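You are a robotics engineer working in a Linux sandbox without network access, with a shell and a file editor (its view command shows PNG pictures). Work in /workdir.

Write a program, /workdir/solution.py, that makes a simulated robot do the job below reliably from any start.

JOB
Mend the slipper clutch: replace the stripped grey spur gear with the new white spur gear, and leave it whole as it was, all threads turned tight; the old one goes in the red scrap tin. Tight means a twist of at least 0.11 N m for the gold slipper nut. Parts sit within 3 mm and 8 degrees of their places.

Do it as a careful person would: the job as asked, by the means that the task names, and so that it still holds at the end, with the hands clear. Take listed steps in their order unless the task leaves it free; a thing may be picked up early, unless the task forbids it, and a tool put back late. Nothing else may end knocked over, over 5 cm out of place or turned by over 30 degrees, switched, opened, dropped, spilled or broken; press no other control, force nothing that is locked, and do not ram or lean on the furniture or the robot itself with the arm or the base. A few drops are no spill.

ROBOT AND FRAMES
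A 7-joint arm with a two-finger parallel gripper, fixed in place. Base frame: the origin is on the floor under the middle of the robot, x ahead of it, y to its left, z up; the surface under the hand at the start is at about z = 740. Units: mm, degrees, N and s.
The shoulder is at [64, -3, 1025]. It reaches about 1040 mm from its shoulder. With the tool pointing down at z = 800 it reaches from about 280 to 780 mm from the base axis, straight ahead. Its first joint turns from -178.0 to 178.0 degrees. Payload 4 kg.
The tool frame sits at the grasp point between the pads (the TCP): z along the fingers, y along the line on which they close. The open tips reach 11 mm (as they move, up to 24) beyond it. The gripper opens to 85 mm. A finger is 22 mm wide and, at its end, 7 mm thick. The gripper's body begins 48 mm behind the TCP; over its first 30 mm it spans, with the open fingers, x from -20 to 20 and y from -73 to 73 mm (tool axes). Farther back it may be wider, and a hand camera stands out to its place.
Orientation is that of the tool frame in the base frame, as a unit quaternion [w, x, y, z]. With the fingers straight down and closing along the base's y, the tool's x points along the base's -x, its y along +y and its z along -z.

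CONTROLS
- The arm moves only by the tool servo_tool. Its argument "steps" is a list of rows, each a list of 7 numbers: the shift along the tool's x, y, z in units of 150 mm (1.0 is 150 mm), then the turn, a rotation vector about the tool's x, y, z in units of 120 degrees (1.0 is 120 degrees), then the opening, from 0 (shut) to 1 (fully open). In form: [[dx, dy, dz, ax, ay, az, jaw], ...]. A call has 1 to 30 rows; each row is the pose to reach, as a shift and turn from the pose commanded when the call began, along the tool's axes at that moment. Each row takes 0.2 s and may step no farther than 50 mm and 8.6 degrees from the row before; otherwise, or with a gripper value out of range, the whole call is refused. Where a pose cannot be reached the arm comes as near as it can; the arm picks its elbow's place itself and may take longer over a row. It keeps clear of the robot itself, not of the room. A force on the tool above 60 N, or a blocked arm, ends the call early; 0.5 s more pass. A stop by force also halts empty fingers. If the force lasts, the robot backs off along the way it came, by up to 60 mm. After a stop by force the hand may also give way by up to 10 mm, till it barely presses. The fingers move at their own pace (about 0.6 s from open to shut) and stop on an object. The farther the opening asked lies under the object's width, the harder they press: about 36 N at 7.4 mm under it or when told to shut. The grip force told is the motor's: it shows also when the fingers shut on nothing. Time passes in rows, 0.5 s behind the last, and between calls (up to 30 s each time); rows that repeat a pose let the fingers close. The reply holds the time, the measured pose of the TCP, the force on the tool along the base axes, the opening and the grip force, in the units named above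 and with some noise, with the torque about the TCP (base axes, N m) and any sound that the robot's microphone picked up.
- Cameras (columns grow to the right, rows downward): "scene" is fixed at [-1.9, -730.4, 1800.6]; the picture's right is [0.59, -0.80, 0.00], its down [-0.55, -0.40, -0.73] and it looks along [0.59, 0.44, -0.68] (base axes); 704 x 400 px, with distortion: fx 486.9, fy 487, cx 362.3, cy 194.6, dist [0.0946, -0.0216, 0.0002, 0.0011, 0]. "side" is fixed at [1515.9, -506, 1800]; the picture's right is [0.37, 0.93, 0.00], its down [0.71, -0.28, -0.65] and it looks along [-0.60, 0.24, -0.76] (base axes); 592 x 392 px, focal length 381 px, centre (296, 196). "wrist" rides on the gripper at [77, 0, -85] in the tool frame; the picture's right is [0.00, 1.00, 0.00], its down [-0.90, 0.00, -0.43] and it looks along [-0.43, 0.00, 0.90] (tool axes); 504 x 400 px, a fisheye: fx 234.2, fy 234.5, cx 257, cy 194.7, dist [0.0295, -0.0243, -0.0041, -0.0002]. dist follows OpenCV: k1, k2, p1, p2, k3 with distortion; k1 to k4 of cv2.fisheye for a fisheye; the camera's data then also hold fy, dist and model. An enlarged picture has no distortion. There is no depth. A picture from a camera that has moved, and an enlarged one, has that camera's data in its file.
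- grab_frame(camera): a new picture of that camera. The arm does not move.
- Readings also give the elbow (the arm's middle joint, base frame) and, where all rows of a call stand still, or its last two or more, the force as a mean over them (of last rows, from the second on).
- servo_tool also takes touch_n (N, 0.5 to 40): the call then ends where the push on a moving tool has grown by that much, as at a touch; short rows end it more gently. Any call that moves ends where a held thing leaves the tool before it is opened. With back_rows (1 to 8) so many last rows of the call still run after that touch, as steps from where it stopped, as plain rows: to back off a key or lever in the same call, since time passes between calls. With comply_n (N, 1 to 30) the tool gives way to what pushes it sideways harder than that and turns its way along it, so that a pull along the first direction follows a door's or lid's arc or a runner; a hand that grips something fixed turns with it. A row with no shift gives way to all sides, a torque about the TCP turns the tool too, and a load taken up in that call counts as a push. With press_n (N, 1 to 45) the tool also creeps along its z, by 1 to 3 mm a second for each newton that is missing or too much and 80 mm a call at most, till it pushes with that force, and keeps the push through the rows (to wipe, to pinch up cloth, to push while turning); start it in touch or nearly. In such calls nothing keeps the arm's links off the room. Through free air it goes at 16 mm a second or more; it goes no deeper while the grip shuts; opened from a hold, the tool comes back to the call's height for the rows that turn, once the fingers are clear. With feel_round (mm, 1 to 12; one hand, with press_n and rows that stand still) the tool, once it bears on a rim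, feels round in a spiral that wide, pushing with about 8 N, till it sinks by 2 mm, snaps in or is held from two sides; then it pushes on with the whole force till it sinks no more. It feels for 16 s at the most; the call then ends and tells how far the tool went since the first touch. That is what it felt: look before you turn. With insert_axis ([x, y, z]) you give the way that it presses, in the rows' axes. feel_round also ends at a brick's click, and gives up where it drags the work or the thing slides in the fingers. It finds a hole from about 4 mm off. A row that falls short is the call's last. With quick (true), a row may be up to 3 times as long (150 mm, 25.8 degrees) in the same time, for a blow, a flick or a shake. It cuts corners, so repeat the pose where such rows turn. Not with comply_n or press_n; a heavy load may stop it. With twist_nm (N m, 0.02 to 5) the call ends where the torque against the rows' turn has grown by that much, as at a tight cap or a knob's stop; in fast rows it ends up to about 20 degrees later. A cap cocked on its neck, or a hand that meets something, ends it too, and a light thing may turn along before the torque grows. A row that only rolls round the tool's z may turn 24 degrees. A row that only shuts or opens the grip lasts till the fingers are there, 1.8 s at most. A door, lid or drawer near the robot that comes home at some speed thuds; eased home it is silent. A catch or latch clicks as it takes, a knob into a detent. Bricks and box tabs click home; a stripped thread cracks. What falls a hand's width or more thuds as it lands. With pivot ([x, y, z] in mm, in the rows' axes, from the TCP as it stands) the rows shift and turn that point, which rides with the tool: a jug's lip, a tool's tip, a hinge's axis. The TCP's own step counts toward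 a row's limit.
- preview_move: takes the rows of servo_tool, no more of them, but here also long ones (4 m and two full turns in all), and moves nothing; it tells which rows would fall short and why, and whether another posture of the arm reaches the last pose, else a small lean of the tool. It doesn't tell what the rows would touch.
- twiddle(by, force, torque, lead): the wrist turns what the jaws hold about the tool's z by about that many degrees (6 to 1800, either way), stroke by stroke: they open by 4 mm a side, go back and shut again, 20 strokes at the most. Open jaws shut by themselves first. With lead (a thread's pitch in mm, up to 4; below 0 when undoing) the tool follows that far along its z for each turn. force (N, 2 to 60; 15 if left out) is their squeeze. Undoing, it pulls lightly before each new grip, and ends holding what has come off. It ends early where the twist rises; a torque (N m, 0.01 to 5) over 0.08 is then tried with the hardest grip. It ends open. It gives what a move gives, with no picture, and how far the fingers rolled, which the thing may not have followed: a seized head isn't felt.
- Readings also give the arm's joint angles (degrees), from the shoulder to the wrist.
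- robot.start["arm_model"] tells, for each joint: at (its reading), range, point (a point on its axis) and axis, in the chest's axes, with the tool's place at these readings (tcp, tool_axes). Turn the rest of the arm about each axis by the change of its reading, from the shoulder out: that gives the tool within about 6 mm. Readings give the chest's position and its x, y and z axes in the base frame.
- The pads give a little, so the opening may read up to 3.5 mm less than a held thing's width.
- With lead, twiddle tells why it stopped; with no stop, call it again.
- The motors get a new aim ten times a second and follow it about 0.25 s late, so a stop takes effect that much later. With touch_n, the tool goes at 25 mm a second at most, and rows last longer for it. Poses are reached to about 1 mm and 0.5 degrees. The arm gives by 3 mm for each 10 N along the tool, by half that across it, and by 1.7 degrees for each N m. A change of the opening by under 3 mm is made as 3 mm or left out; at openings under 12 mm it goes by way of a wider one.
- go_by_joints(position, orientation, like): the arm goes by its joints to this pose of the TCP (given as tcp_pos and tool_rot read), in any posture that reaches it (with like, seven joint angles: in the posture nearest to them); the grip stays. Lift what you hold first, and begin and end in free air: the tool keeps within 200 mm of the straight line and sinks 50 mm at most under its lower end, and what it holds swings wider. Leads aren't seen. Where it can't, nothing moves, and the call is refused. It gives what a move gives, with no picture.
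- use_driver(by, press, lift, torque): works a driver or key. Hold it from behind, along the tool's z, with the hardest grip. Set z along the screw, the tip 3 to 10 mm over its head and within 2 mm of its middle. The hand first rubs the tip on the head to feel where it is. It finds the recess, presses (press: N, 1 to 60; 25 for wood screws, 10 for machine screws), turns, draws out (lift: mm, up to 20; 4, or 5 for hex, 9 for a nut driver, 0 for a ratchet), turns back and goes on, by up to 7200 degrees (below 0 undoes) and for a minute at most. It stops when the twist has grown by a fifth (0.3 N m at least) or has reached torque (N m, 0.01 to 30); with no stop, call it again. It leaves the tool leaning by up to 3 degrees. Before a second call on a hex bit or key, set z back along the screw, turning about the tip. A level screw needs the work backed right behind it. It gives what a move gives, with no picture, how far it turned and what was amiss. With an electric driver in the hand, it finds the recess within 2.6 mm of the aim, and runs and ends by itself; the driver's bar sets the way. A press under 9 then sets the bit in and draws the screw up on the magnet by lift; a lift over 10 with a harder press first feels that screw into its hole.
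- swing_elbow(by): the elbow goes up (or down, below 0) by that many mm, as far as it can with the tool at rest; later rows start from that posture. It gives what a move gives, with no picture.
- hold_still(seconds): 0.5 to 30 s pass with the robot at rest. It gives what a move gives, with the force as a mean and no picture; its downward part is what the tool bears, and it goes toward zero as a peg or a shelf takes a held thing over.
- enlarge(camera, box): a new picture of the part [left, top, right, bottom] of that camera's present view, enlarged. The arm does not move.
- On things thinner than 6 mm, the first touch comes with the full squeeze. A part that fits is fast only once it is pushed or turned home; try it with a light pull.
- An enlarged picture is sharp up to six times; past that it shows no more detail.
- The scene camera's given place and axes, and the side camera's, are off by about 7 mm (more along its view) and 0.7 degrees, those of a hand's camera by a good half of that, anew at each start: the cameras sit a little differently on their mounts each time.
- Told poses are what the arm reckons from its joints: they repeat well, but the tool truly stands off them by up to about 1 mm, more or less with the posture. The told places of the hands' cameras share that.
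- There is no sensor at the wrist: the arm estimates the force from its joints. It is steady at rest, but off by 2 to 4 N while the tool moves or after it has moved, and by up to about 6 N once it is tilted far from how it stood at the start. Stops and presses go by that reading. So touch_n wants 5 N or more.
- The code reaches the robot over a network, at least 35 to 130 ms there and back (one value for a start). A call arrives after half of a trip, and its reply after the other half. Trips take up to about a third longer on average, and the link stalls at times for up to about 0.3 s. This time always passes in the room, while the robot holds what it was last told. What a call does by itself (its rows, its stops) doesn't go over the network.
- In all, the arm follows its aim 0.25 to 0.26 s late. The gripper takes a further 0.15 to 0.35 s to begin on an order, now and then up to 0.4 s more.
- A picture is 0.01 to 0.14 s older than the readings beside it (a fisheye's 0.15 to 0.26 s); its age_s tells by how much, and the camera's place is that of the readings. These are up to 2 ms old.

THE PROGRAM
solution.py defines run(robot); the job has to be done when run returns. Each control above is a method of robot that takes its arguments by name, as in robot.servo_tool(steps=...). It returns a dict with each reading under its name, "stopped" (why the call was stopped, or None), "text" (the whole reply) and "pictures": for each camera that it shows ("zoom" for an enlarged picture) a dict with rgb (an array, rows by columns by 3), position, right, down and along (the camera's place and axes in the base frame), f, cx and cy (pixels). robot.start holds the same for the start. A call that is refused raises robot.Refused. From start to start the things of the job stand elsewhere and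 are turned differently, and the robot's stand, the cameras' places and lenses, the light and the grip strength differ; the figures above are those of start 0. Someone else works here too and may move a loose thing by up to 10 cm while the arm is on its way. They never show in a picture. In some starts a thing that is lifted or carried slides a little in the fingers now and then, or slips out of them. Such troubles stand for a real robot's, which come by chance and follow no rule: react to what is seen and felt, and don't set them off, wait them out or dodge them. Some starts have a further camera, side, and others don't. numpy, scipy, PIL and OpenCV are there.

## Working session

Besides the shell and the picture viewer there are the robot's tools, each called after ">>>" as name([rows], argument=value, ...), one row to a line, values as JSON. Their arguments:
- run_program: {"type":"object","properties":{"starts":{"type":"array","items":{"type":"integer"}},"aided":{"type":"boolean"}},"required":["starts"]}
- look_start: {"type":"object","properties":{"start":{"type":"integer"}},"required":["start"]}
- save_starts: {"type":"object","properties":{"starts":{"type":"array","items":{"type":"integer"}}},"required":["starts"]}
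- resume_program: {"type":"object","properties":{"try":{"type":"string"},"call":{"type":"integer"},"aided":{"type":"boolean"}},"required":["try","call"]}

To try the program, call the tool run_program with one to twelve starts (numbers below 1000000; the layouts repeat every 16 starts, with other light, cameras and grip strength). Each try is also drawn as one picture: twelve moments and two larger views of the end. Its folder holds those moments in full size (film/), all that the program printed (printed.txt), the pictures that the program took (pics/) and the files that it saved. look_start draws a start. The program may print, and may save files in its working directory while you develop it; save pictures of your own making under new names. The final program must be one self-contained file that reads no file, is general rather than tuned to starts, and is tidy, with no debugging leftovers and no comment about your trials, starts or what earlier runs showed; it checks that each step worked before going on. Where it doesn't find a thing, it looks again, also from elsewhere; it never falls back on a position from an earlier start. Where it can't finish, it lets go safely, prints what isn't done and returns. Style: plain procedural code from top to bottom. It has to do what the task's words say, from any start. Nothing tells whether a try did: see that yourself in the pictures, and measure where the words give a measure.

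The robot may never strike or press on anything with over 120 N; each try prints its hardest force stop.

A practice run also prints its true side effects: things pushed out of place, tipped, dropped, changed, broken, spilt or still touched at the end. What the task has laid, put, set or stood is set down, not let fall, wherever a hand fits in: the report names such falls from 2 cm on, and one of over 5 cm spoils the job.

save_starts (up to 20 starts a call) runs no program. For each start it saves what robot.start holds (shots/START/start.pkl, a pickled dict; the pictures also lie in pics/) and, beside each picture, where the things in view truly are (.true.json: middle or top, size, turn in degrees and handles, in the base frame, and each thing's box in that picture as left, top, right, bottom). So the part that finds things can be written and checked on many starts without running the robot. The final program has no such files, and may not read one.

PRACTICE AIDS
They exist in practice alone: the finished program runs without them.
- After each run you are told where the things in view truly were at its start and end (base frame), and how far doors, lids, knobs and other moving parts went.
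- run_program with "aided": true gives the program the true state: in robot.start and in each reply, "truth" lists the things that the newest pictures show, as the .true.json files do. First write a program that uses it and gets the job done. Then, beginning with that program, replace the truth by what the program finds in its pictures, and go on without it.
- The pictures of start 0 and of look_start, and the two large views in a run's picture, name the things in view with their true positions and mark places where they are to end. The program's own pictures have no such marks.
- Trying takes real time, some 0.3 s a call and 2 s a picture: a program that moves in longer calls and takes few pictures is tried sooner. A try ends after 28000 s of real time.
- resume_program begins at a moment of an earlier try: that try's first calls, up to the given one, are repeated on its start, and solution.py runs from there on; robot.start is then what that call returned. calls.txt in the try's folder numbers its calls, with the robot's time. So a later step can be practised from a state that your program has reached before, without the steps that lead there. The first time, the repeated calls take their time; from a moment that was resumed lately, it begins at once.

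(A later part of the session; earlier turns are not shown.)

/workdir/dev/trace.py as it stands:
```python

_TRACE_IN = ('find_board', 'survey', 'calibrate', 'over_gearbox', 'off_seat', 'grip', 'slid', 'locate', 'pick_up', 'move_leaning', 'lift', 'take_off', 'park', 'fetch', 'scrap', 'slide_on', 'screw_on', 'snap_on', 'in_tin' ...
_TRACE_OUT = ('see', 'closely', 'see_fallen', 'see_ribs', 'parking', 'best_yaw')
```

>>> run_program(starts=[200,201,202,203,204,205,206,207,208,209,210,211], aided=false)

```text
start 200: the program ran to its end; ended at 864 s after 365 calls; force stops 0; side effects: none; picture: runs/028_start200/film.png
truly, at the start (base frame, mm): new white spur gear middle [520.0, 95.0, 761.0], turned -45.0 degrees; black gear cover middle [708.0, -25.0, 843.0], turned -45.0 degrees; red scrap tin top [633.0, 114.0, 754.0], turned -128.0 degrees; test gearbox middle [704.0, -21.0, 804.0], turned -45.0 degrees; blue parts board middle [704.0, -21.0, 751.0], turned -45.0 degrees
truly, at the end (base frame, mm): new white spur gear middle [704.0, -21.0, 831.0], turned -45.0 degrees; black gear cover middle [708.0, -25.0, 843.0], turned -45.0 degrees; stripped grey spur gear middle [633.0, 113.0, 757.0], turned -72.0 degrees; red scrap tin top [633.0, 114.0, 754.0], turned -128.0 degrees; red scrap tin middle [633.0, 114.0, 759.0], turned -128.0 degrees; gold spring cup middle [509.0, 209.0, 754.0], turned -45.0 degrees; white spring divider middle [467.0, 167.0, 753.0], turned -45.0 degrees; long red spring middle [472.0, 247.0, 765.0], turned -45.0 degrees; test gearbox middle [703.0, -21.0, 804.0], turned -45.0 degrees; short blue spring middle [429.0, 204.0, 758.0], turned -45.0 degrees; blue parts board middle [704.0, -21.0, 751.0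], turned -45.0 degrees; gold shock body middle [431.0, 282.0, 767.0], turned -45.0 degrees; slipper clutch leaflet middle [881.0, 229.0, 873.0], turned -33.0 degrees; shock stand middle [361.0, 358.0, 767.0], turned -45.0 degrees; grey parts board middle [361.0, 358.0, 753.0], turned -45.0 degrees; shock pair leaflet middle [544.0, 541.0, 873.0], turned -45.0 degrees
Done.

start 201: the program ran to its end; ended at 773 s after 316 calls; force stops 0; side effects: none; picture: runs/028_start201/film.png
truly, at the start (base frame, mm): new white spur gear middle [335.0, -250.0, 761.0], turned -90.0 degrees; black gear cover middle [383.0, -469.0, 843.0], turned -90.0 degrees; red scrap tin top [429.0, -309.0, 754.0], turned -21.0 degrees; gold shock body middle [405.0, -55.0, 767.0], turned -90.0 degrees; gold spring cup middle [408.0, -162.0, 754.0], turned -90.0 degrees; white spring divider middle [348.0, -162.0, 753.0], turned -90.0 degrees; shock stand middle [408.0, 48.0, 767.0], turned -90.0 degrees; shock pair leaflet middle [667.0, 48.0, 873.0], turned -90.0 degrees; grey parts board middle [408.0, 48.0, 753.0], turned -90.0 degrees; red scrap tin middle [429.0, -309.0, 759.0], turned -21.0 degrees
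truly, at the end (base frame, mm): new white spur gear middle [384.0, -462.0, 831.0], turned -91.0 degrees; black gear cover middle [383.0, -469.0, 843.0], turned -90.0 degrees; stripped grey spur gear middle [430.0, -309.0, 757.0], turned -111.0 degrees; red scrap tin top [429.0, -309.0, 754.0], turned -21.0 degrees; red scrap tin middle [429.0, -309.0, 759.0], turned -21.0 degrees; gold spring cup middle [408.0, -162.0, 754.0], turned -90.0 degrees; black rod end middle [466.0, -135.0, 761.0], turned -90.0 degrees; white spring divider middle [348.0, -162.0, 753.0], turned -90.0 degrees; long red spring middle [408.0, -109.0, 765.0], turned -90.0 degrees; short blue spring middle [348.0, -109.0, 758.0], turned -90.0 degrees; test gearbox middle [383.0, -462.0, 804.0], turned -90.0 degrees; gold shock body middle [405.0, -55.0, 767.0], turned -90.0 degrees; blue parts board middle [383.0, -462.0, 751.0], turned -90.0 degrees; slipper clutch leaflet middle [612.0, -486.0, 873.0], turned -92.0 degrees; shock stand middle [408.0, 48.0, 767.0], turned -90.0 degrees; grey parts board middle [408.0, 48.0, 753.0], turned -90.0 degrees
Done.

start 202: the program ran to its end; ended at 799 s after 319 calls; force stops 0; side effects: none; picture: runs/028_start202/film.png
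truly, at the start (base frame, mm): new white spur gear middle [555.0, 60.0, 761.0], turned -45.0 degrees; black gear cover middle [744.0, -61.0, 843.0], turned -45.0 degrees; red scrap tin top [660.0, 112.0, 754.0], turned 73.0 degrees; white spring divider middle [502.0, 131.0, 753.0], turned -45.0 degrees; short blue spring middle [465.0, 169.0, 758.0], turned -45.0 degrees; gold spring cup middle [545.0, 174.0, 754.0], turned -45.0 degrees; test gearbox middle [739.0, -56.0, 804.0], turned -45.0 degrees; long red spring middle [507.0, 211.0, 765.0], turned -45.0 degrees; red scrap tin middle [660.0, 112.0, 759.0], turned 73.0 degrees; gold shock body middle [467.0, 247.0, 767.0], turned -45.0 degrees
truly, at the end (base frame, mm): new white spur gear middle [739.0, -56.0, 831.0], turned -46.0 degrees; black gear cover middle [743.0, -61.0, 843.0], turned -45.0 degrees; stripped grey spur gear middle [661.0, 112.0, 757.0], turned -16.0 degrees; red scrap tin top [660.0, 112.0, 754.0], turned 73.0 degrees; red scrap tin middle [660.0, 112.0, 759.0], turned 73.0 degrees; gold spring cup middle [545.0, 174.0, 754.0], turned -45.0 degrees; black rod end middle [566.0, 234.0, 761.0], turned -45.0 degrees; white spring divider middle [502.0, 131.0, 753.0], turned -45.0 degrees; long red spring middle [507.0, 211.0, 765.0], turned -45.0 degrees; short blue spring middle [465.0, 169.0, 758.0], turned -45.0 degrees; gold shock body middle [467.0, 247.0, 767.0], turned -45.0 degrees; test gearbox middle [739.0, -56.0, 804.0], turned -45.0 degrees; blue parts board middle [739.0, -56.0, 751.0], turned -45.0 degrees; shock stand middle [396.0, 322.0, 767.0], turned -45.0 degrees; grey parts board middle [396.0, 322.0, 753.0], turned -45.0 degrees; slipper clutch leaflet middle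 [963.0, 116.0, 873.0], turned -52.0 degrees
Done.

start 203: the program ran to its end; ended at 805 s after 320 calls; force stops 0; side effects: none; picture: runs/028_start203/film.png
truly, at the start (base frame, mm): new white spur gear middle [385.0, -350.0, 761.0], turned -90.0 degrees; black gear cover middle [433.0, -569.0, 843.0], turned -90.0 degrees; red scrap tin top [314.0, -471.0, 752.0], turned 82.0 degrees
truly, at the end (base frame, mm): new white spur gear middle [434.0, -562.0, 831.0], turned -90.0 degrees; black gear cover middle [434.0, -569.0, 843.0], turned -90.0 degrees; stripped grey spur gear middle [309.0, -469.0, 755.0], turned -10.0 degrees; red scrap tin top [312.0, -471.0, 752.0], turned 83.0 degrees; red scrap tin middle [311.0, -471.0, 757.0], turned 83.0 degrees; test gearbox middle [434.0, -562.0, 804.0], turned -90.0 degrees; blue parts board middle [433.0, -562.0, 751.0], turned -90.0 degrees; white spring divider middle [398.0, -262.0, 753.0], turned -90.0 degrees; gold spring cup middle [458.0, -262.0, 754.0], turned -90.0 degrees; short blue spring middle [398.0, -209.0, 758.0], turned -90.0 degrees; long red spring middle [458.0, -209.0, 765.0], turned -90.0 degrees; black rod end middle [516.0, -235.0, 761.0], turned -90.0 degrees; gold shock body middle [455.0, -155.0, 767.0], turned -90.0 degrees
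Done.

start 204: the program ran to its end; ended at 832 s after 343 calls; force stops 0; side effects: none; picture: runs/028_start204/film.png
truly, at the start (base frame, mm): new white spur gear middle [520.0, 166.0, 761.0], turned -45.0 degrees; black gear cover middle [708.0, 45.0, 843.0], turned -45.0 degrees; red scrap tin top [615.0, 227.0, 754.0], turned -45.0 degrees; test gearbox middle [704.0, 50.0, 804.0], turned -45.0 degrees; blue parts board middle [704.0, 50.0, 751.0], turned -45.0 degrees
truly, at the end (base frame, mm): new white spur gear middle [704.0, 51.0, 831.0], turned -45.0 degrees; black gear cover middle [708.0, 46.0, 843.0], turned -45.0 degrees; stripped grey spur gear middle [615.0, 227.0, 757.0], turned -135.0 degrees; red scrap tin top [615.0, 227.0, 754.0], turned -45.0 degrees; red scrap tin middle [615.0, 227.0, 759.0], turned -45.0 degrees; black rod end middle [531.0, 340.0, 761.0], turned -45.0 degrees; gold spring cup middle [509.0, 280.0, 754.0], turned -45.0 degrees; long red spring middle [472.0, 317.0, 765.0], turned -45.0 degrees; white spring divider middle [467.0, 237.0, 753.0], turned -45.0 degrees; test gearbox middle [704.0, 50.0, 804.0], turned -45.0 degrees; slipper clutch leaflet middle [902.0, 223.0, 873.0], turned -35.0 degrees; short blue spring middle [429.0, 275.0, 758.0], turned -45.0 degrees; blue parts board middle [704.0, 50.0, 751.0], turned -45.0 degrees; gold shock body middle [431.0, 353.0, 767.0], turned -45.0 degrees; shock stand middle [361.0, 428.0, 767.0], turned -45.0 degrees; shock pair leaflet middle [544.0, 611.0, 873.0], turned -45.0 degrees
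Done.

start 205: the program ran to its end; ended at 801 s after 316 calls; force stops 0; side effects: none; picture: runs/028_start205/film.png
truly, at the start (base frame, mm): new white spur gear middle [520.0, 166.0, 761.0], turned -45.0 degrees; black gear cover middle [708.0, 45.0, 843.0], turned -45.0 degrees; red scrap tin top [646.0, 204.0, 754.0], turned -57.0 degrees; gold shock body middle [431.0, 353.0, 767.0], turned -45.0 degrees; shock stand middle [361.0, 428.0, 767.0], turned -45.0 degrees; long red spring middle [472.0, 317.0, 765.0], turned -45.0 degrees; grey parts board middle [361.0, 428.0, 753.0], turned -45.0 degrees; white spring divider middle [467.0, 237.0, 753.0], turned -45.0 degrees; gold spring cup middle [509.0, 280.0, 754.0], turned -45.0 degrees
truly, at the end (base frame, mm): new white spur gear middle [704.0, 50.0, 831.0], turned -45.0 degrees; black gear cover middle [708.0, 45.0, 843.0], turned -45.0 degrees; stripped grey spur gear middle [647.0, 203.0, 757.0], turned -128.0 degrees; red scrap tin top [647.0, 204.0, 754.0], turned -57.0 degrees; red scrap tin middle [647.0, 204.0, 759.0], turned -57.0 degrees; test gearbox middle [704.0, 50.0, 804.0], turned -45.0 degrees; slipper clutch leaflet middle [902.0, 310.0, 873.0], turned -44.0 degrees; gold spring cup middle [509.0, 280.0, 754.0], turned -45.0 degrees; black rod end middle [531.0, 340.0, 761.0], turned -45.0 degrees; blue parts board middle [704.0, 50.0, 751.0], turned -45.0 degrees; white spring divider middle [467.0, 237.0, 753.0], turned -45.0 degrees; long red spring middle [472.0, 317.0, 765.0], turned -45.0 degrees; short blue spring middle [429.0, 275.0, 758.0], turned -45.0 degrees; gold shock body middle [431.0, 353.0, 767.0], turned -45.0 degrees; shock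 stand middle [361.0, 428.0, 767.0], turned -45.0 degrees; shock pair leaflet middle [544.0, 611.0, 873.0], turned -45.0 degrees
Done.

start 206: the program ran to its end; ended at 797 s after 323 calls; force stops 0; side effects: none; picture: runs/028_start206/film.png
truly, at the start (base frame, mm): new white spur gear middle [385.0, -200.0, 761.0], turned -90.0 degrees; black gear cover middle [433.0, -419.0, 843.0], turned -90.0 degrees; red scrap tin top [480.0, -271.0, 754.0], turned 135.0 degrees; red scrap tin middle [480.0, -271.0, 759.0], turned 135.0 degrees; white spring divider middle [398.0, -112.0, 753.0], turned -90.0 degrees; gold spring cup middle [458.0, -112.0, 754.0], turned -90.0 degrees; long red spring middle [458.0, -59.0, 765.0], turned -90.0 degrees; short blue spring middle [398.0, -59.0, 758.0], turned -90.0 degrees; test gearbox middle [433.0, -412.0, 804.0], turned -90.0 degrees; gold shock body middle [455.0, -5.0, 767.0], turned -90.0 degrees; blue parts board middle [433.0, -412.0, 751.0], turned -90.0 degrees
truly, at the end (base frame, mm): new white spur gear middle [434.0, -412.0, 831.0], turned -91.0 degrees; black gear cover middle [433.0, -419.0, 843.0], turned -90.0 degrees; stripped grey spur gear middle [480.0, -271.0, 757.0], turned -135.0 degrees; red scrap tin top [480.0, -271.0, 754.0], turned 135.0 degrees; red scrap tin middle [480.0, -271.0, 759.0], turned 135.0 degrees; gold spring cup middle [458.0, -112.0, 754.0], turned -90.0 degrees; black rod end middle [516.0, -85.0, 761.0], turned -90.0 degrees; test gearbox middle [433.0, -412.0, 804.0], turned -90.0 degrees; white spring divider middle [398.0, -112.0, 753.0], turned -90.0 degrees; long red spring middle [458.0, -59.0, 765.0], turned -90.0 degrees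; blue parts board middle [433.0, -412.0, 751.0], turned -90.0 degrees; short blue spring middle [398.0, -59.0, 758.0], turned -90.0 degrees; slipper clutch leaflet middle [744.0, -382.0, 873.0], turned -82.0 degrees; gold shock body middle [455.0, -5.0, 767.0], turned -90.0 degrees; shock stand middle [458.0, 98.0, 767.0], turned -90.0 degrees; grey parts board middle [458.0, 98.0, 753.0], turned -90.0 degrees
Done.

start 207: the program ran to its end; ended at 725 s after 611 calls; force stops 0; side effects: none; picture: runs/028_start207/film.png
truly, at the start (base frame, mm): new white spur gear middle [335.0, -250.0, 761.0], turned -90.0 degrees; black gear cover middle [383.0, -469.0, 843.0], turned -90.0 degrees; red scrap tin top [445.0, -274.0, 754.0], turned -90.0 degrees; long red spring middle [408.0, -109.0, 765.0], turned -90.0 degrees; gold shock body middle [405.0, -55.0, 767.0], turned -90.0 degrees; gold spring cup middle [408.0, -162.0, 754.0], turned -90.0 degrees; white spring divider middle [348.0, -162.0, 753.0], turned -90.0 degrees; shock stand middle [408.0, 48.0, 767.0], turned -90.0 degrees; red scrap tin middle [445.0, -274.0, 759.0], turned -90.0 degrees; shock pair leaflet middle [667.0, 48.0, 873.0], turned -90.0 degrees; grey parts board middle [408.0, 48.0, 753.0], turned -90.0 degrees
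truly, at the end (base frame, mm): new white spur gear middle [383.0, -462.0, 831.0], turned -90.0 degrees; purple pressure plate middle [383.0, -462.0, 837.0], turned -90.0 degrees; slipper spring middle [543.0, -433.0, 746.0], turned 41.0 degrees; gold slipper nut middle [311.0, -467.0, 755.0], turned -8.0 degrees; black gear cover middle [330.0, -348.0, 775.0], turned -90.0 degrees; stripped grey spur gear middle [445.0, -274.0, 757.0], turned -180.0 degrees; red scrap tin top [445.0, -274.0, 754.0], turned -90.0 degrees; test gearbox middle [383.0, -462.0, 804.0], turned -90.0 degrees; blue parts board middle [383.0, -462.0, 751.0], turned -90.0 degrees; red scrap tin middle [445.0, -274.0, 759.0], turned -90.0 degrees; slipper clutch leaflet middle [661.0, -519.0, 873.0], turned -93.0 degrees; gold spring cup middle [408.0, -162.0, 754.0], turned -90.0 degrees; white spring divider middle [348.0, -162.0, 753.0], turned -90.0 degrees; long red spring middle [408.0, -109.0, 765.0], turned -90.0 degrees; short blue spring middle [348.0, -109.0, 758.0], turned -90.0 degrees; gold shock body middle [405.0, -55.0, 767.0], turned -90.0 degrees
Not done: the spring does not get to its place. Left to do: spring (slide_on), nut (screw_on), cover (snap_on)

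start 208: the program ran to its end; ended at 829 s after 347 calls; force stops 0; side effects: none; picture: runs/028_start208/film.png
truly, at the start (base frame, mm): new white spur gear middle [350.0, 385.0, 761.0], turned 0.0 degrees; black gear cover middle [569.0, 433.0, 843.0], turned 0.0 degrees; red scrap tin top [374.0, 495.0, 754.0], turned 0.0 degrees; test gearbox middle [562.0, 433.0, 804.0], turned 0.0 degrees
truly, at the end (base frame, mm): new white spur gear middle [562.0, 433.0, 831.0], turned 1.0 degrees; black gear cover middle [569.0, 433.0, 843.0], turned 0.0 degrees; stripped grey spur gear middle [374.0, 496.0, 757.0], turned -90.0 degrees; red scrap tin top [374.0, 495.0, 754.0], turned 0.0 degrees; red scrap tin middle [374.0, 495.0, 759.0], turned 0.0 degrees; gold spring cup middle [262.0, 458.0, 754.0], turned 0.0 degrees; white spring divider middle [262.0, 398.0, 753.0], turned 0.0 degrees; black rod end middle [235.0, 516.0, 761.0], turned 0.0 degrees; long red spring middle [209.0, 458.0, 765.0], turned 0.0 degrees; short blue spring middle [209.0, 398.0, 758.0], turned 0.0 degrees; test gearbox middle [562.0, 433.0, 804.0], turned 0.0 degrees; blue parts board middle [562.0, 433.0, 751.0], turned 0.0 degrees; gold shock body middle [155.0, 455.0, 767.0], turned 0.0 degrees; slipper clutch leaflet middle [533.0, 715.0, 873.0], turned -3.0 degrees; shock stand middle [52.0, 458.0, 767.0], turned 0.0 degrees; grey parts board middle [52.0, 458.0, 753.0], turned 0.0 degrees
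Done.

start 209: the program ran to its end; ended at 783 s after 314 calls; force stops 0; side effects: none; picture: runs/028_start209/film.png
truly, at the start (base frame, mm): new white spur gear middle [555.0, 60.0, 761.0], turned -45.0 degrees; black gear cover middle [744.0, -60.0, 843.0], turned -45.0 degrees; red scrap tin top [589.0, -66.0, 753.0], turned 49.0 degrees; red scrap tin middle [588.0, -66.0, 758.0], turned 49.0 degrees; test gearbox middle [739.0, -56.0, 804.0], turned -45.0 degrees; blue parts board middle [739.0, -56.0, 751.0], turned -45.0 degrees; white spring divider middle [502.0, 132.0, 753.0], turned -45.0 degrees
truly, at the end (base frame, mm): new white spur gear middle [740.0, -56.0, 831.0], turned -46.0 degrees; black gear cover middle [744.0, -60.0, 843.0], turned -45.0 degrees; stripped grey spur gear middle [586.0, -69.0, 756.0], turned -47.0 degrees; red scrap tin top [588.0, -68.0, 753.0], turned 48.0 degrees; red scrap tin middle [587.0, -68.0, 758.0], turned 48.0 degrees; test gearbox middle [739.0, -56.0, 804.0], turned -45.0 degrees; blue parts board middle [739.0, -56.0, 751.0], turned -45.0 degrees; gold spring cup middle [544.0, 174.0, 754.0], turned -45.0 degrees; black rod end middle [566.0, 234.0, 761.0], turned -45.0 degrees; gold shock body middle [467.0, 247.0, 767.0], turned -45.0 degrees; shock stand middle [396.0, 322.0, 767.0], turned -45.0 degrees; grey parts board middle [396.0, 322.0, 753.0], turned -45.0 degrees; slipper clutch leaflet middle [933.0, 184.0, 873.0], turned -40.0 degrees
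Done.

start 210: the program ran to its end; ended at 810 s after 323 calls; force stops 0; side effects: none; picture: runs/028_start210/film.png
truly, at the start (base frame, mm): new white spur gear middle [555.0, 60.0, 761.0], turned -45.0 degrees; black gear cover middle [744.0, -60.0, 843.0], turned -45.0 degrees; red scrap tin top [648.0, 85.0, 754.0], turned 131.0 degrees; gold shock body middle [467.0, 247.0, 767.0], turned -45.0 degrees; long red spring middle [507.0, 211.0, 765.0], turned -45.0 degrees; white spring divider middle [502.0, 132.0, 753.0], turned -45.0 degrees; gold spring cup middle [544.0, 174.0, 754.0], turned -45.0 degrees; shock stand middle [396.0, 322.0, 767.0], turned -45.0 degrees; grey parts board middle [396.0, 322.0, 753.0], turned -45.0 degrees; red scrap tin middle [648.0, 85.0, 759.0], turned 131.0 degrees
truly, at the end (base frame, mm): new white spur gear middle [739.0, -56.0, 831.0], turned -46.0 degrees; black gear cover middle [744.0, -60.0, 843.0], turned -45.0 degrees; stripped grey spur gear middle [648.0, 86.0, 757.0], turned 44.0 degrees; red scrap tin top [648.0, 85.0, 754.0], turned 131.0 degrees; red scrap tin middle [648.0, 85.0, 759.0], turned 131.0 degrees; gold spring cup middle [544.0, 174.0, 754.0], turned -45.0 degrees; white spring divider middle [502.0, 132.0, 753.0], turned -45.0 degrees; test gearbox middle [739.0, -56.0, 804.0], turned -45.0 degrees; blue parts board middle [739.0, -56.0, 751.0], turned -45.0 degrees; black rod end middle [566.0, 234.0, 761.0], turned -45.0 degrees; long red spring middle [507.0, 211.0, 765.0], turned -45.0 degrees; short blue spring middle [465.0, 169.0, 758.0], turned -45.0 degrees; gold shock body middle [467.0, 247.0, 767.0], turned -45.0 degrees; slipper clutch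 leaflet middle [974.0, 112.0, 873.0], turned -50.0 degrees; shock stand middle [396.0, 322.0, 767.0], turned -45.0 degrees; grey parts board middle [396.0, 322.0, 753.0], turned -45.0 degrees
Done.

start 211: the program ran to its end; ended at 839 s after 322 calls; force stops 0; side effects: none; picture: runs/028_start211/film.png
truly, at the start (base frame, mm): new white spur gear middle [385.0, -350.0, 761.0], turned -90.0 degrees; black gear cover middle [433.0, -569.0, 843.0], turned -90.0 degrees; red scrap tin top [496.0, -428.0, 754.0], turned 170.0 degrees; white spring divider middle [398.0, -262.0, 753.0], turned -90.0 degrees; short blue spring middle [398.0, -209.0, 758.0], turned -90.0 degrees; gold spring cup middle [458.0, -262.0, 754.0], turned -90.0 degrees; long red spring middle [458.0, -209.0, 765.0], turned -90.0 degrees; gold shock body middle [455.0, -155.0, 767.0], turned -90.0 degrees; red scrap tin middle [496.0, -428.0, 759.0], turned 170.0 degrees; test gearbox middle [433.0, -562.0, 804.0], turned -90.0 degrees; blue parts board middle [433.0, -562.0, 751.0], turned -90.0 degrees; shock stand middle [458.0, -52.0, 767.0], turned -90.0 degrees; grey parts board middle [458.0, -52.0, 753.0], turned -90.0 degrees
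truly, at the end (base frame, mm): new white spur gear middle [433.0, -562.0, 831.0], turned 89.0 degrees; black gear cover middle [433.0, -568.0, 843.0], turned -90.0 degrees; stripped grey spur gear middle [495.0, -428.0, 757.0], turned -101.0 degrees; red scrap tin top [496.0, -428.0, 754.0], turned 170.0 degrees; red scrap tin middle [496.0, -428.0, 759.0], turned 170.0 degrees; gold spring cup middle [458.0, -262.0, 754.0], turned -90.0 degrees; black rod end middle [516.0, -235.0, 761.0], turned -90.0 degrees; white spring divider middle [398.0, -262.0, 753.0], turned -90.0 degrees; long red spring middle [458.0, -209.0, 765.0], turned -90.0 degrees; test gearbox middle [433.0, -562.0, 804.0], turned -90.0 degrees; blue parts board middle [433.0, -562.0, 751.0], turned -90.0 degrees; short blue spring middle [398.0, -209.0, 758.0], turned -90.0 degrees; gold shock body middle [455.0, -155.0, 767.0], turned -90.0 degrees; slipper clutch leaflet middle [694.0, -650.0, 873.0], turned -94.0 degrees; shock stand middle [458.0, -52.0, 767.0], turned -90.0 degrees; grey parts board middle [458.0, -52.0, 753.0], turned -90.0 degrees
Done.
```

View /workdir/runs/028_start207/film.png

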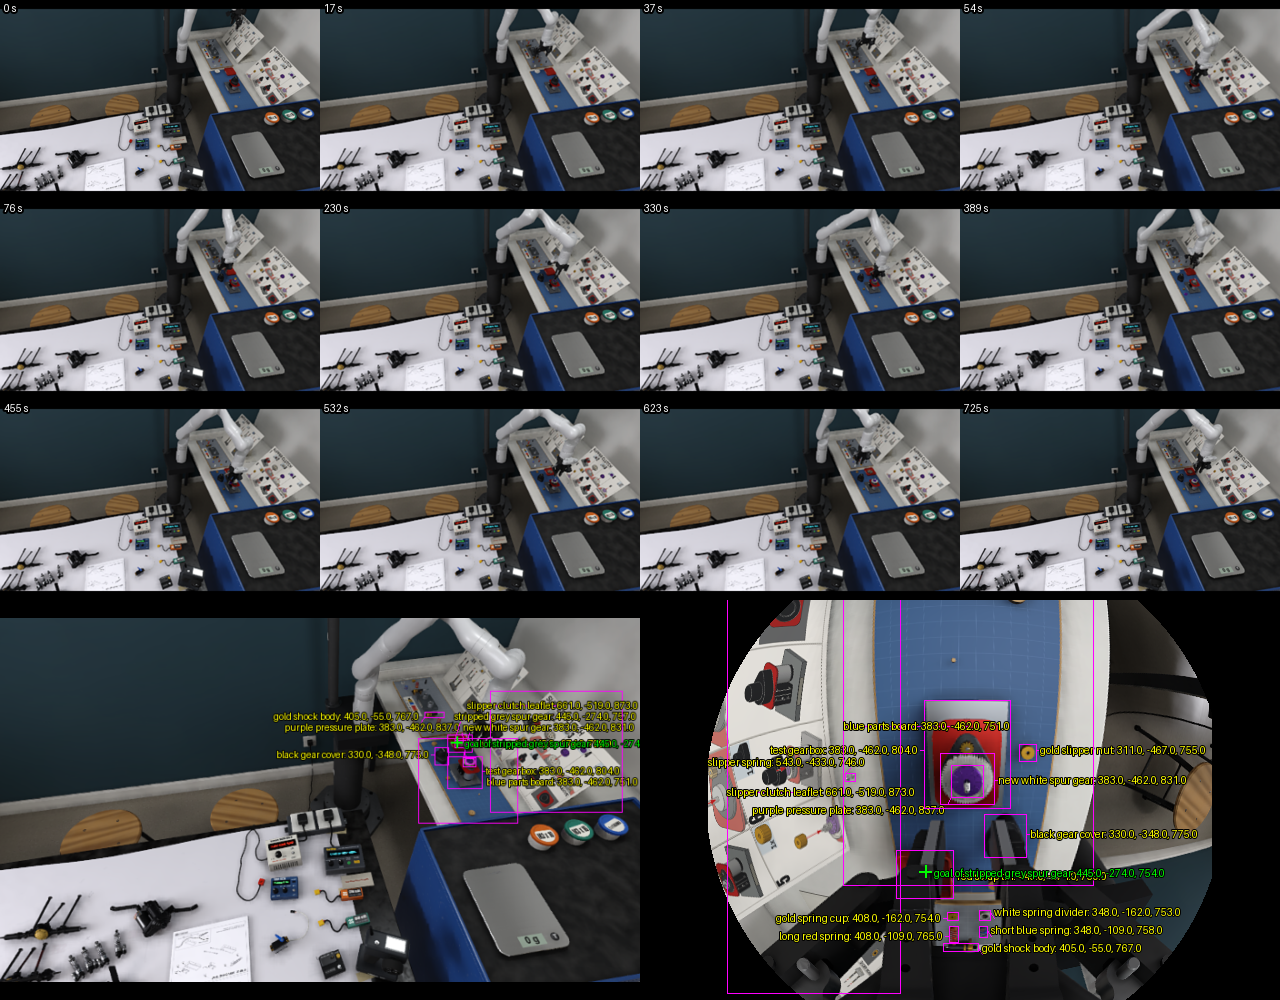

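```bash
cd /workdir/runs/028_start207 && ls . film && ls pics | wc -l && cat printed.txt | tail -5 && sed -n 1,5p calls.txt | cut -c1-260 && wc -l calls.txt
```

```text
.:
calls.txt
film
film.png
pics
printed.txt
solution.py

film:
00_0s.png
01_17s.png
02_37s.png
03_54s.png
04_76s.png
05_230s.png
06_330s.png
07_389s.png
08_455s.png
09_532s.png
10_623s.png
11_725s.png
546
Not done: the spring does not get to its place. Left to do: spring (slide_on), nut (screw_on), cover (snap_on)
1 6.6 s go_by_joints
2 7.5 s servo_tool
3 8.3 s servo_tool
4 9.4 s hold_still
5 9.5 s grab_frame
611 calls.txt
```

```bash
cd /workdir/runs/028_start207 && awk '{printf "%s:%s:%s ", $1,$2,substr($4,1,4)}' calls.txt | cut -c1-7000; echo; ls pics | grep png | tr '\n' ' ' | cut -c1-3000
```

```text
1:6.6:go_b 2:7.5:serv 3:8.3:serv 4:9.4:hold 5:9.5:grab 6:10.5:serv 7:11.5:hold 8:11.6:grab 9:11.8:enla 10:13.9:serv 11:15.0:hold 12:15.1:grab 13:15.2:enla 14:16.8:serv 15:17.6:serv 16:18.7:hold 17:18.7:enla 18:20.1:serv 19:21.1:hold 20:21.2:enla 21:23.6:serv 22:24.7:hold 23:24.8:enla 24:27.2:serv 25:28.3:hold 26:28.4:enla 27:31.9:serv 28:32.9:hold 29:33.0:enla 30:35.1:serv 31:37.2:serv 32:38.6:serv 33:39.6:hold 34:39.7:grab 35:40.6:serv 36:41.7:hold 37:41.8:grab 38:41.9:enla 39:43.0:serv 40:44.1:hold 41:44.2:grab 42:44.4:enla 43:46.4:serv 44:47.2:serv 45:48.2:hold 46:48.3:enla 47:49.4:serv 48:51.2:serv 49:52.9:serv 50:54.5:serv 51:57.2:serv 52:59.3:serv 53:61.5:serv 54:62.6:serv 55:63.7:hold 56:63.8:enla 57:66.3:serv 58:70.3:serv 59:72.3:serv 60:74.1:serv 61:74.8:serv 62:75.9:hold 63:76.0:enla 64:77.4:serv 65:78.7:serv 66:79.8:hold 67:79.9:enla 68:81.0:serv 69:82.8:serv 70:84.0:serv 71:160.4:twid 72:229.6:twid 73:280.4:twid 74:281.8:serv 75:284.8:serv 76:290.2:serv 77:291.2:serv 78:292.3:serv 79:293.4:hold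 80:293.5:enla 81:295.7:serv 82:299.7:serv 83:300.8:serv 84:302.4:serv 85:303.2:serv 86:304.3:hold 87:304.3:enla 88:305.8:serv 89:307.5:serv 90:308.4:serv 91:309.5:hold 92:309.6:enla 93:310.6:serv 94:312.4:serv 95:313.8:serv 96:315.2:serv 97:317.1:serv 98:320.0:serv 99:321.2:serv 100:322.3:serv 101:323.4:hold 102:325.8:serv 103:330.1:serv 104:331.2:serv 105:332.8:serv 106:333.6:serv 107:334.6:hold 108:334.7:enla 109:336.3:serv 110:337.4:serv 111:338.5:hold 112:338.6:enla 113:339.9:serv 114:341.7:serv 115:342.9:serv 116:344.2:serv 117:346.2:serv 118:349.9:serv 119:351.7:serv 120:352.9:serv 121:354.1:serv 122:355.2:hold 123:355.2:enla 124:357.6:serv 125:361.6:serv 126:363.2:serv 127:365.0:serv 128:365.8:serv 129:366.8:hold 130:366.9:enla 131:368.4:serv 132:370.2:serv 133:371.4:serv 134:372.5:hold 135:372.6:enla 136:373.9:serv 137:375.6:serv 138:377.5:serv 139:379.1:serv 140:381.6:serv 141:382.4:serv 142:384.3:serv 143:386.1:serv 144:387.1:hold 145:387.2:enla 146:387.6:enla 147:388.9:serv 148:390.2:serv 149:395.4:serv 150:396.6:serv 151:397.8:serv 152:399.0:serv 153:400.6:serv 154:402.1:serv 155:403.2:serv 156:404.3:hold 157:404.4:enla 158:404.9:enla 159:406.9:serv 160:408.6:serv 161:409.7:hold 162:409.7:enla 163:411.3:serv 164:412.5:serv 165:413.5:hold 166:413.6:enla 167:414.4:serv 168:416.2:serv 169:417.9:serv 170:419.3:serv 171:420.4:serv 172:422.0:serv 173:423.9:serv 174:425.0:hold 175:425.0:enla 176:425.5:enla 177:426.5:serv 178:431.5:serv 179:433.1:serv 180:434.8:serv 181:435.9:serv 182:436.9:hold 183:437.0:enla 184:437.4:enla 185:438.4:serv 186:439.2:serv 187:440.2:hold 188:440.3:enla 189:442.3:serv 190:443.2:serv 191:444.4:serv 192:445.5:hold 193:445.6:enla 194:446.4:serv 195:448.1:serv 196:449.3:serv 197:450.7:serv 198:451.9:serv 199:453.4:serv 200:455.2:serv 201:456.4:serv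 202:457.4:hold 203:457.5:enla 204:457.8:enla 205:458.9:serv 206:463.2:serv 207:464.6:serv 208:466.4:serv 209:467.2:serv 210:468.2:hold 211:468.3:enla 212:468.7:enla 213:470.3:serv 214:471.1:serv 215:472.2:hold 216:472.2:enla 217:473.8:serv 218:475.0:serv 219:476.1:hold 220:476.2:enla 221:477.5:serv 222:478.5:serv 223:479.6:hold 224:479.6:enla 225:481.1:serv 226:482.2:serv 227:483.3:hold 228:483.4:grab 229:483.5:enla 230:484.5:serv 231:485.3:serv 232:486.4:hold 233:486.4:enla 234:488.7:serv 235:490.4:serv 236:492.4:serv 237:493.4:hold 238:493.5:enla 239:494.4:serv 240:496.1:serv 241:497.3:serv 242:498.7:serv 243:499.9:serv 244:501.3:serv 245:504.1:serv 246:505.2:serv 247:507.2:serv 248:507.9:serv 249:509.0:hold 250:509.1:enla 251:509.4:enla 252:511.4:serv 253:512.4:hold 254:512.5:grab 255:512.6:enla 256:512.8:enla 257:512.9:enla 258:515.0:serv 259:516.0:hold 260:516.1:grab 261:516.2:enla 262:516.4:enla 263:516.6:enla 264:516.7:enla 265:516.9:enla 266:518.5:serv 267:519.5:hold 268:519.6:grab 269:519.8:enla 270:519.9:enla 271:521.7:serv 272:522.8:hold 273:522.9:grab 274:523.0:enla 275:523.1:enla 276:523.3:enla 277:523.4:enla 278:523.6:enla 279:525.8:serv 280:527.0:hold 281:527.0:grab 282:527.2:enla 283:527.3:enla 284:527.5:enla 285:527.6:enla 286:527.8:enla 287:530.6:serv 288:531.7:hold 289:531.8:grab 290:531.9:enla 291:532.1:enla 292:532.2:enla 293:532.4:enla 294:534.6:serv 295:535.7:hold 296:535.7:grab 297:538.1:serv 298:539.2:hold 299:539.3:grab 300:539.4:enla 301:539.6:enla 302:539.7:enla 303:539.9:enla 304:540.0:enla 305:541.8:serv 306:542.6:serv 307:543.7:hold 308:543.7:enla 309:544.1:enla 310:545.0:serv 311:546.0:hold 312:546.1:enla 313:547.2:serv 314:549.0:serv 315:550.2:serv 316:551.4:serv 317:552.1:serv 318:553.5:serv 319:554.3:serv 320:555.3:hold 321:555.4:enla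 322:555.7:enla 323:556.9:serv 324:558.0:hold 325:558.1:grab 326:558.2:enla 327:558.4:enla 328:558.5:enla 329:558.6:enla 330:559.9:serv 331:561.0:hold 332:561.0:grab 333:561.1:enla 334:561.3:enla 335:561.5:enla 336:561.6:enla 337:561.8:enla 338:563.2:serv 339:564.3:hold 340:564.4:grab 341:564.5:enla 342:564.7:enla 343:564.8:enla 344:565.0:enla 345:565.2:enla 346:567.2:serv 347:568.3:hold 348:568.3:grab 349:568.5:enla 350:568.6:enla 351:568.8:enla 352:569.0:enla 353:569.1:enla 354:570.7:serv 355:571.8:hold 356:571.9:grab 357:572.0:enla 358:572.2:enla 359:572.4:enla 360:572.5:enla 361:572.7:enla 362:574.7:serv 363:575.8:hold 364:575.9:grab 365:576.0:enla 366:576.1:enla 367:576.3:enla 368:576.5:enla 369:576.6:enla 370:578.1:serv 371:579.2:hold 372:579.2:grab 373:581.0:serv 374:582.1:hold 375:582.2:grab 376:582.4:enla 377:582.5:enla 378:582.7:enla 379:582.9:enla 380:583.0:enla 381:584.6:serv 382:585.4:serv 383:586.5:hold 384:586.6:enla 385:587.0:enla 386:587.8:serv 387:588.9:hold 388:588.9:enla 389:590.0:serv 390:591.8:serv 391:593.1:serv 392:594.3:serv 393:595.1:serv 394:596.4:serv 395:597.2:serv 396:598.3:hold 397:598.4:enla 398:598.7:enla 399:599.9:serv 400:601.0:hold 401:601.0:grab 402:601.1:enla 403:601.3:enla 404:602.6:serv 405:603.6:hold 406:603.7:grab 407:603.9:enla 408:604.0:enla 409:604.2:enla 410:604.4:enla 411:604.5:enla 412:606.1:serv 413:607.2:hold 414:607.2:grab 415:607.4:enla 416:607.5:enla 417:607.8:enla 418:609.6:serv 419:610.7:hold 420:610.8:grab 421:610.9:enla 422:611.1:enla 423:611.2:enla 424:611.4:enla 425:611.5:enla 426:613.0:serv 427:614.1:hold 428:614.1:grab 429:614.3:enla 430:614.4:enla 431:614.6:enla 432:614.8:enla 433:615.0:enla 434:617.0:serv 435:618.1:hold 436:618.2:grab 437:618.3:enla 438:618.5:enla 439:618.6:enla 440:618.8:enla 441:620.3:serv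 442:621.4:hold 443:621.4:grab 444:621.6:enla 445:623.4:serv 446:624.5:hold 447:624.5:grab 448:624.7:enla 449:624.9:enla 450:625.0:enla 451:625.2:enla 452:625.4:enla 453:627.2:serv 454:627.9:serv 455:629.0:hold 456:629.1:enla 457:629.5:enla 458:630.3:serv 459:631.4:hold 460:631.5:enla 461:632.6:serv 462:634.3:serv 463:635.7:serv 464:636.9:serv 465:637.7:serv 466:639.0:serv 467:639.8:serv 468:640.9:hold 469:641.0:enla 470:641.4:enla 471:642.5:serv 472:643.6:hold 473:643.7:grab 474:643.8:enla 475:644.0:enla 476:644.1:enla 477:645.4:serv 478:646.5:hold 479:646.6:gra

000_scene.png 000_side.png 000_wrist.png 006_wrist.png 009_wrist.png 011_zoom.png 014_wrist.png 015_zoom.png 020_zoom.png 023_zoom.png 027_zoom.png 030_zoom.png 034_zoom.png 040_wrist.png 043_wrist.png 044_zoom.png 048_wrist.png 049_zoom.png 054_zoom.png 066_zoom.png 075_zoom.png 079_zoom.png 096_zoom.png 104_zoom.png 109_zoom.png 127_zoom.png 131_zoom.png 143_zoom.png 150_zoom.png 156_zoom.png 166_zoom.png 167_zoom.png 179_zoom.png 180_zoom.png 185_zoom.png 189_zoom.png 198_zoom.png 199_zoom.png 207_zoom.png 208_zoom.png 212_zoom.png 217_zoom.png 228_zoom.png 229_zoom.png 236_zoom.png 237_zoom.png 241_zoom.png 245_zoom.png 250_zoom.png 254_wrist.png 255_zoom.png 259_zoom.png 264_zoom.png 277_zoom.png 278_zoom.png 281_wrist.png 282_zoom.png 283_zoom.png 284_zoom.png 287_wrist.png 288_zoom.png 289_zoom.png 290_zoom.png 291_zoom.png 292_zoom.png 295_wrist.png 296_zoom.png 297_zoom.png 300_wrist.png 301_zoom.png 302_zoom.png 303_zoom.png 304_zoom.png 305_zoom.png 308_wrist.png 309_zoom.png 310_zoom.png 311_zoom.png 312_zoom.png 313_zoom.png 316_wrist.png 317_zoom.png 319_zoom.png 320_zoom.png 321_zoom.png 324_wrist.png 327_wrist.png 328_zoom.png 329_zoom.png 330_zoom.png 331_zoom.png 332_zoom.png 336_zoom.png 337_zoom.png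 340_zoom.png 349_zoom.png 350_zoom.png 353_wrist.png 354_zoom.png 355_zoom.png 356_zoom.png 357_zoom.png 361_wrist.png 362_zoom.png 363_zoom.png 364_zoom.png 365_zoom.png 366_zoom.png 369_wrist.png 370_zoom.png 371_zoom.png 372_zoom.png 373_zoom.png 374_zoom.png 377_wrist.png 378_zoom.png 379_zoom.png 380_zoom.png 381_zoom.png 382_zoom.png 385_wrist.png 386_zoom.png 387_zoom.png 388_zoom.png 389_zoom.png 390_zoom.png 393_wrist.png 394_zoom.png 395_zoom.png 396_zoom.png 397_zoom.png 398_zoom.png 401_wrist.png 404_wrist.png 405_zoom.png 406_zoom.png 407_zoom.png 408_zoom.png 409_zoom.png 413_zoom.png 414_zoom.png 417_zoom.png 427_zoom.png 428_zoom.png 431_wrist.png 432_zoom.png 433_zoom.png 436_wrist.png 437_zoom.png 438_zoom.png 439_zoom.png 440_zoom.png 441_zoom.png 444_wrist.png 445_zoom.png 446_zoom.png 447_zoom.png 450_wrist.png 451_zoom.png 452_zoom.png 453_zoom.png 454_zoom.png 455_zoom.png 458_wrist.png 459_zoom.png 460_zoom.png 461_zoom.png 462_zoom.png 463_zoom.png 466_wrist.png 467_zoom.png 468_zoom.png 469_zoom.png 470_zoom.png 473_wrist.png 474_zoom.png 478_wrist.png 479_zoom.png 480_zoom.png 481_zoom.png 482_zoom.png 483_zoom.png 487_zoom.png 488_zoom.png 491_zoom.png 500_zoom.png 501_zoom.png 504_wrist.png 505_zoom.png 506_zoom.png 507_zoom.png 510_wrist.png 511_zoom.png 512_zoom.png 513_zoom.png 514_zoom.png 515_zoom.png 518_wrist.png 519_zoom.png 520_zoom.png 521_zoom.png 524_wrist.png 525_zoom.png 526_zoom.png 527_zoom.png 528_zoom.png 529_zoom.png 533_wrist.png 534_zoom.png 535_zoom.png 536_zoom.png 537_zoom.png 540_wrist.png 541_zoom.png 542_zoom.png 543_zoom.png 544_zoom.png 545_zoom.png 548_wrist.png 551_wrist.png 552_zoom.png 553_zoom.png 554_zoom.png 555_zoom.png 556_zoom.png 560_zoom.png 561_zoom.png 564_zoom
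```

```bash
cd /workdir && cat build.sh sm.sh lg.sh; ls dev; cat mont.py
```

```text
#!/bin/bash
# ./build.sh [dev [tail.py]]
cd /workdir; cat src/*.py > solution.py
if [ "$1" = dev ]; then cat dev/trace.py dev/hook.py $2 >> solution.py; fi
python -m py_compile solution.py && wc -l solution.py
#!/bin/bash
# short log of a run: sm.sh RUN [width] [from] [to]
awk -v a=${3:-0} -v b=${4:-99999} '$1>=a && $1<=b' runs/$1/log.txt | grep -v ' \. \|closely\|<- survey\|over_gearbox\| slid [a-z ]*$\| off_seat [a-z ]*$\|best_yaw\|<- .* None\| feel_down \[\|twiddle by\|see gearbox.*\] $\| grip [a-z ]* \[\| lift \|<- locate\|<- lift True' | sed -E 's/<pic ([0-9]+)> \[[^]]*\]/p\1/; s/ +/ /g; s/\.0([,)])/\1/g' | grep -v 'PIC.*{}' | cut -c1-${2:-170}
#!/bin/bash
# full log of a stretch: lg.sh RUN from to [width]
awk -v a=$2 -v b=$3 '$1>=a && $1<=b' runs/$1/log.txt | grep -v closely | sed -E 's/ +/ /g; s/\{.stopped in.*//; s/; the commanded.*//; s/the force on the tool changed by as much as was asked/touch/; s/\.0([,)])/\1/g' | cut -c1-${4:-220}
base.py
c_cover.py
c_small.py
cal.py
chroma.py
cover.pkl
drop1.py
e1.py
ed.py
events.py
exp1.py
fallen.pkl
g1.py
geo.py
held.py
hem.py
hook.py
knock.py
lib.py
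mk_fallen.py
slip.py
small.pkl
t.py
t_bias.py
t_board.py
t_fallen.py
t_fine.py
t_g.py
t_l.py
t_letter.py
t_letter2.py
t_letter3.py
t_margin.py
t_mover.py
t_ov.py
t_park.py
t_regress.py
t_s.py
t_s2.py
t_s3.py
t_slides.py
t_spring.py
t_spring2.py
t_top.py
t_wide.py
t_x.py
trace.py
truth.py
import sys,cv2,numpy as np,glob
out=sys.argv[1]; cols=int(sys.argv[2]); h=int(sys.argv[3]); fs=sys.argv[4:]
ims=[]
for f in fs:
    i=cv2.imread(f)
    if i is None: print('missing',f); continue
    i=cv2.resize(i,(int(i.shape[1]*h/i.shape[0]),h),interpolation=cv2.INTER_CUBIC if h>i.shape[0] else cv2.INTER_AREA)
    cv2.putText(i,'/'.join(f.split('/')[1:])[-40:],(3,14),0,0.45,(0,255,255),1); ims.append(i)
w=max(i.shape[1] for i in ims)
ims=[np.pad(i,((0,0),(0,w-i.shape[1]),(0,0))) for i in ims]
while len(ims)%cols: ims.append(ims[0]*0)
cv2.imwrite(out,np.vstack([np.hstack(ims[k:k+cols]) for k in range(0,len(ims),cols)]))
```

```bash
cd /workdir && P=runs/028_start207/pics; python mont.py m.png 5 300 $P/127_zoom.png $P/241_zoom.png $P/245_zoom.png $P/250_zoom.png $P/254_wrist.png $P/255_zoom.png $P/259_zoom.png $P/264_zoom.png $P/277_zoom.png $P/278_zoom.png $P/281_wrist.png $P/282_zoom.png $P/336_zoom.png $P/337_zoom.png $P/340_zoom.png
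```

```text
(no output)
```

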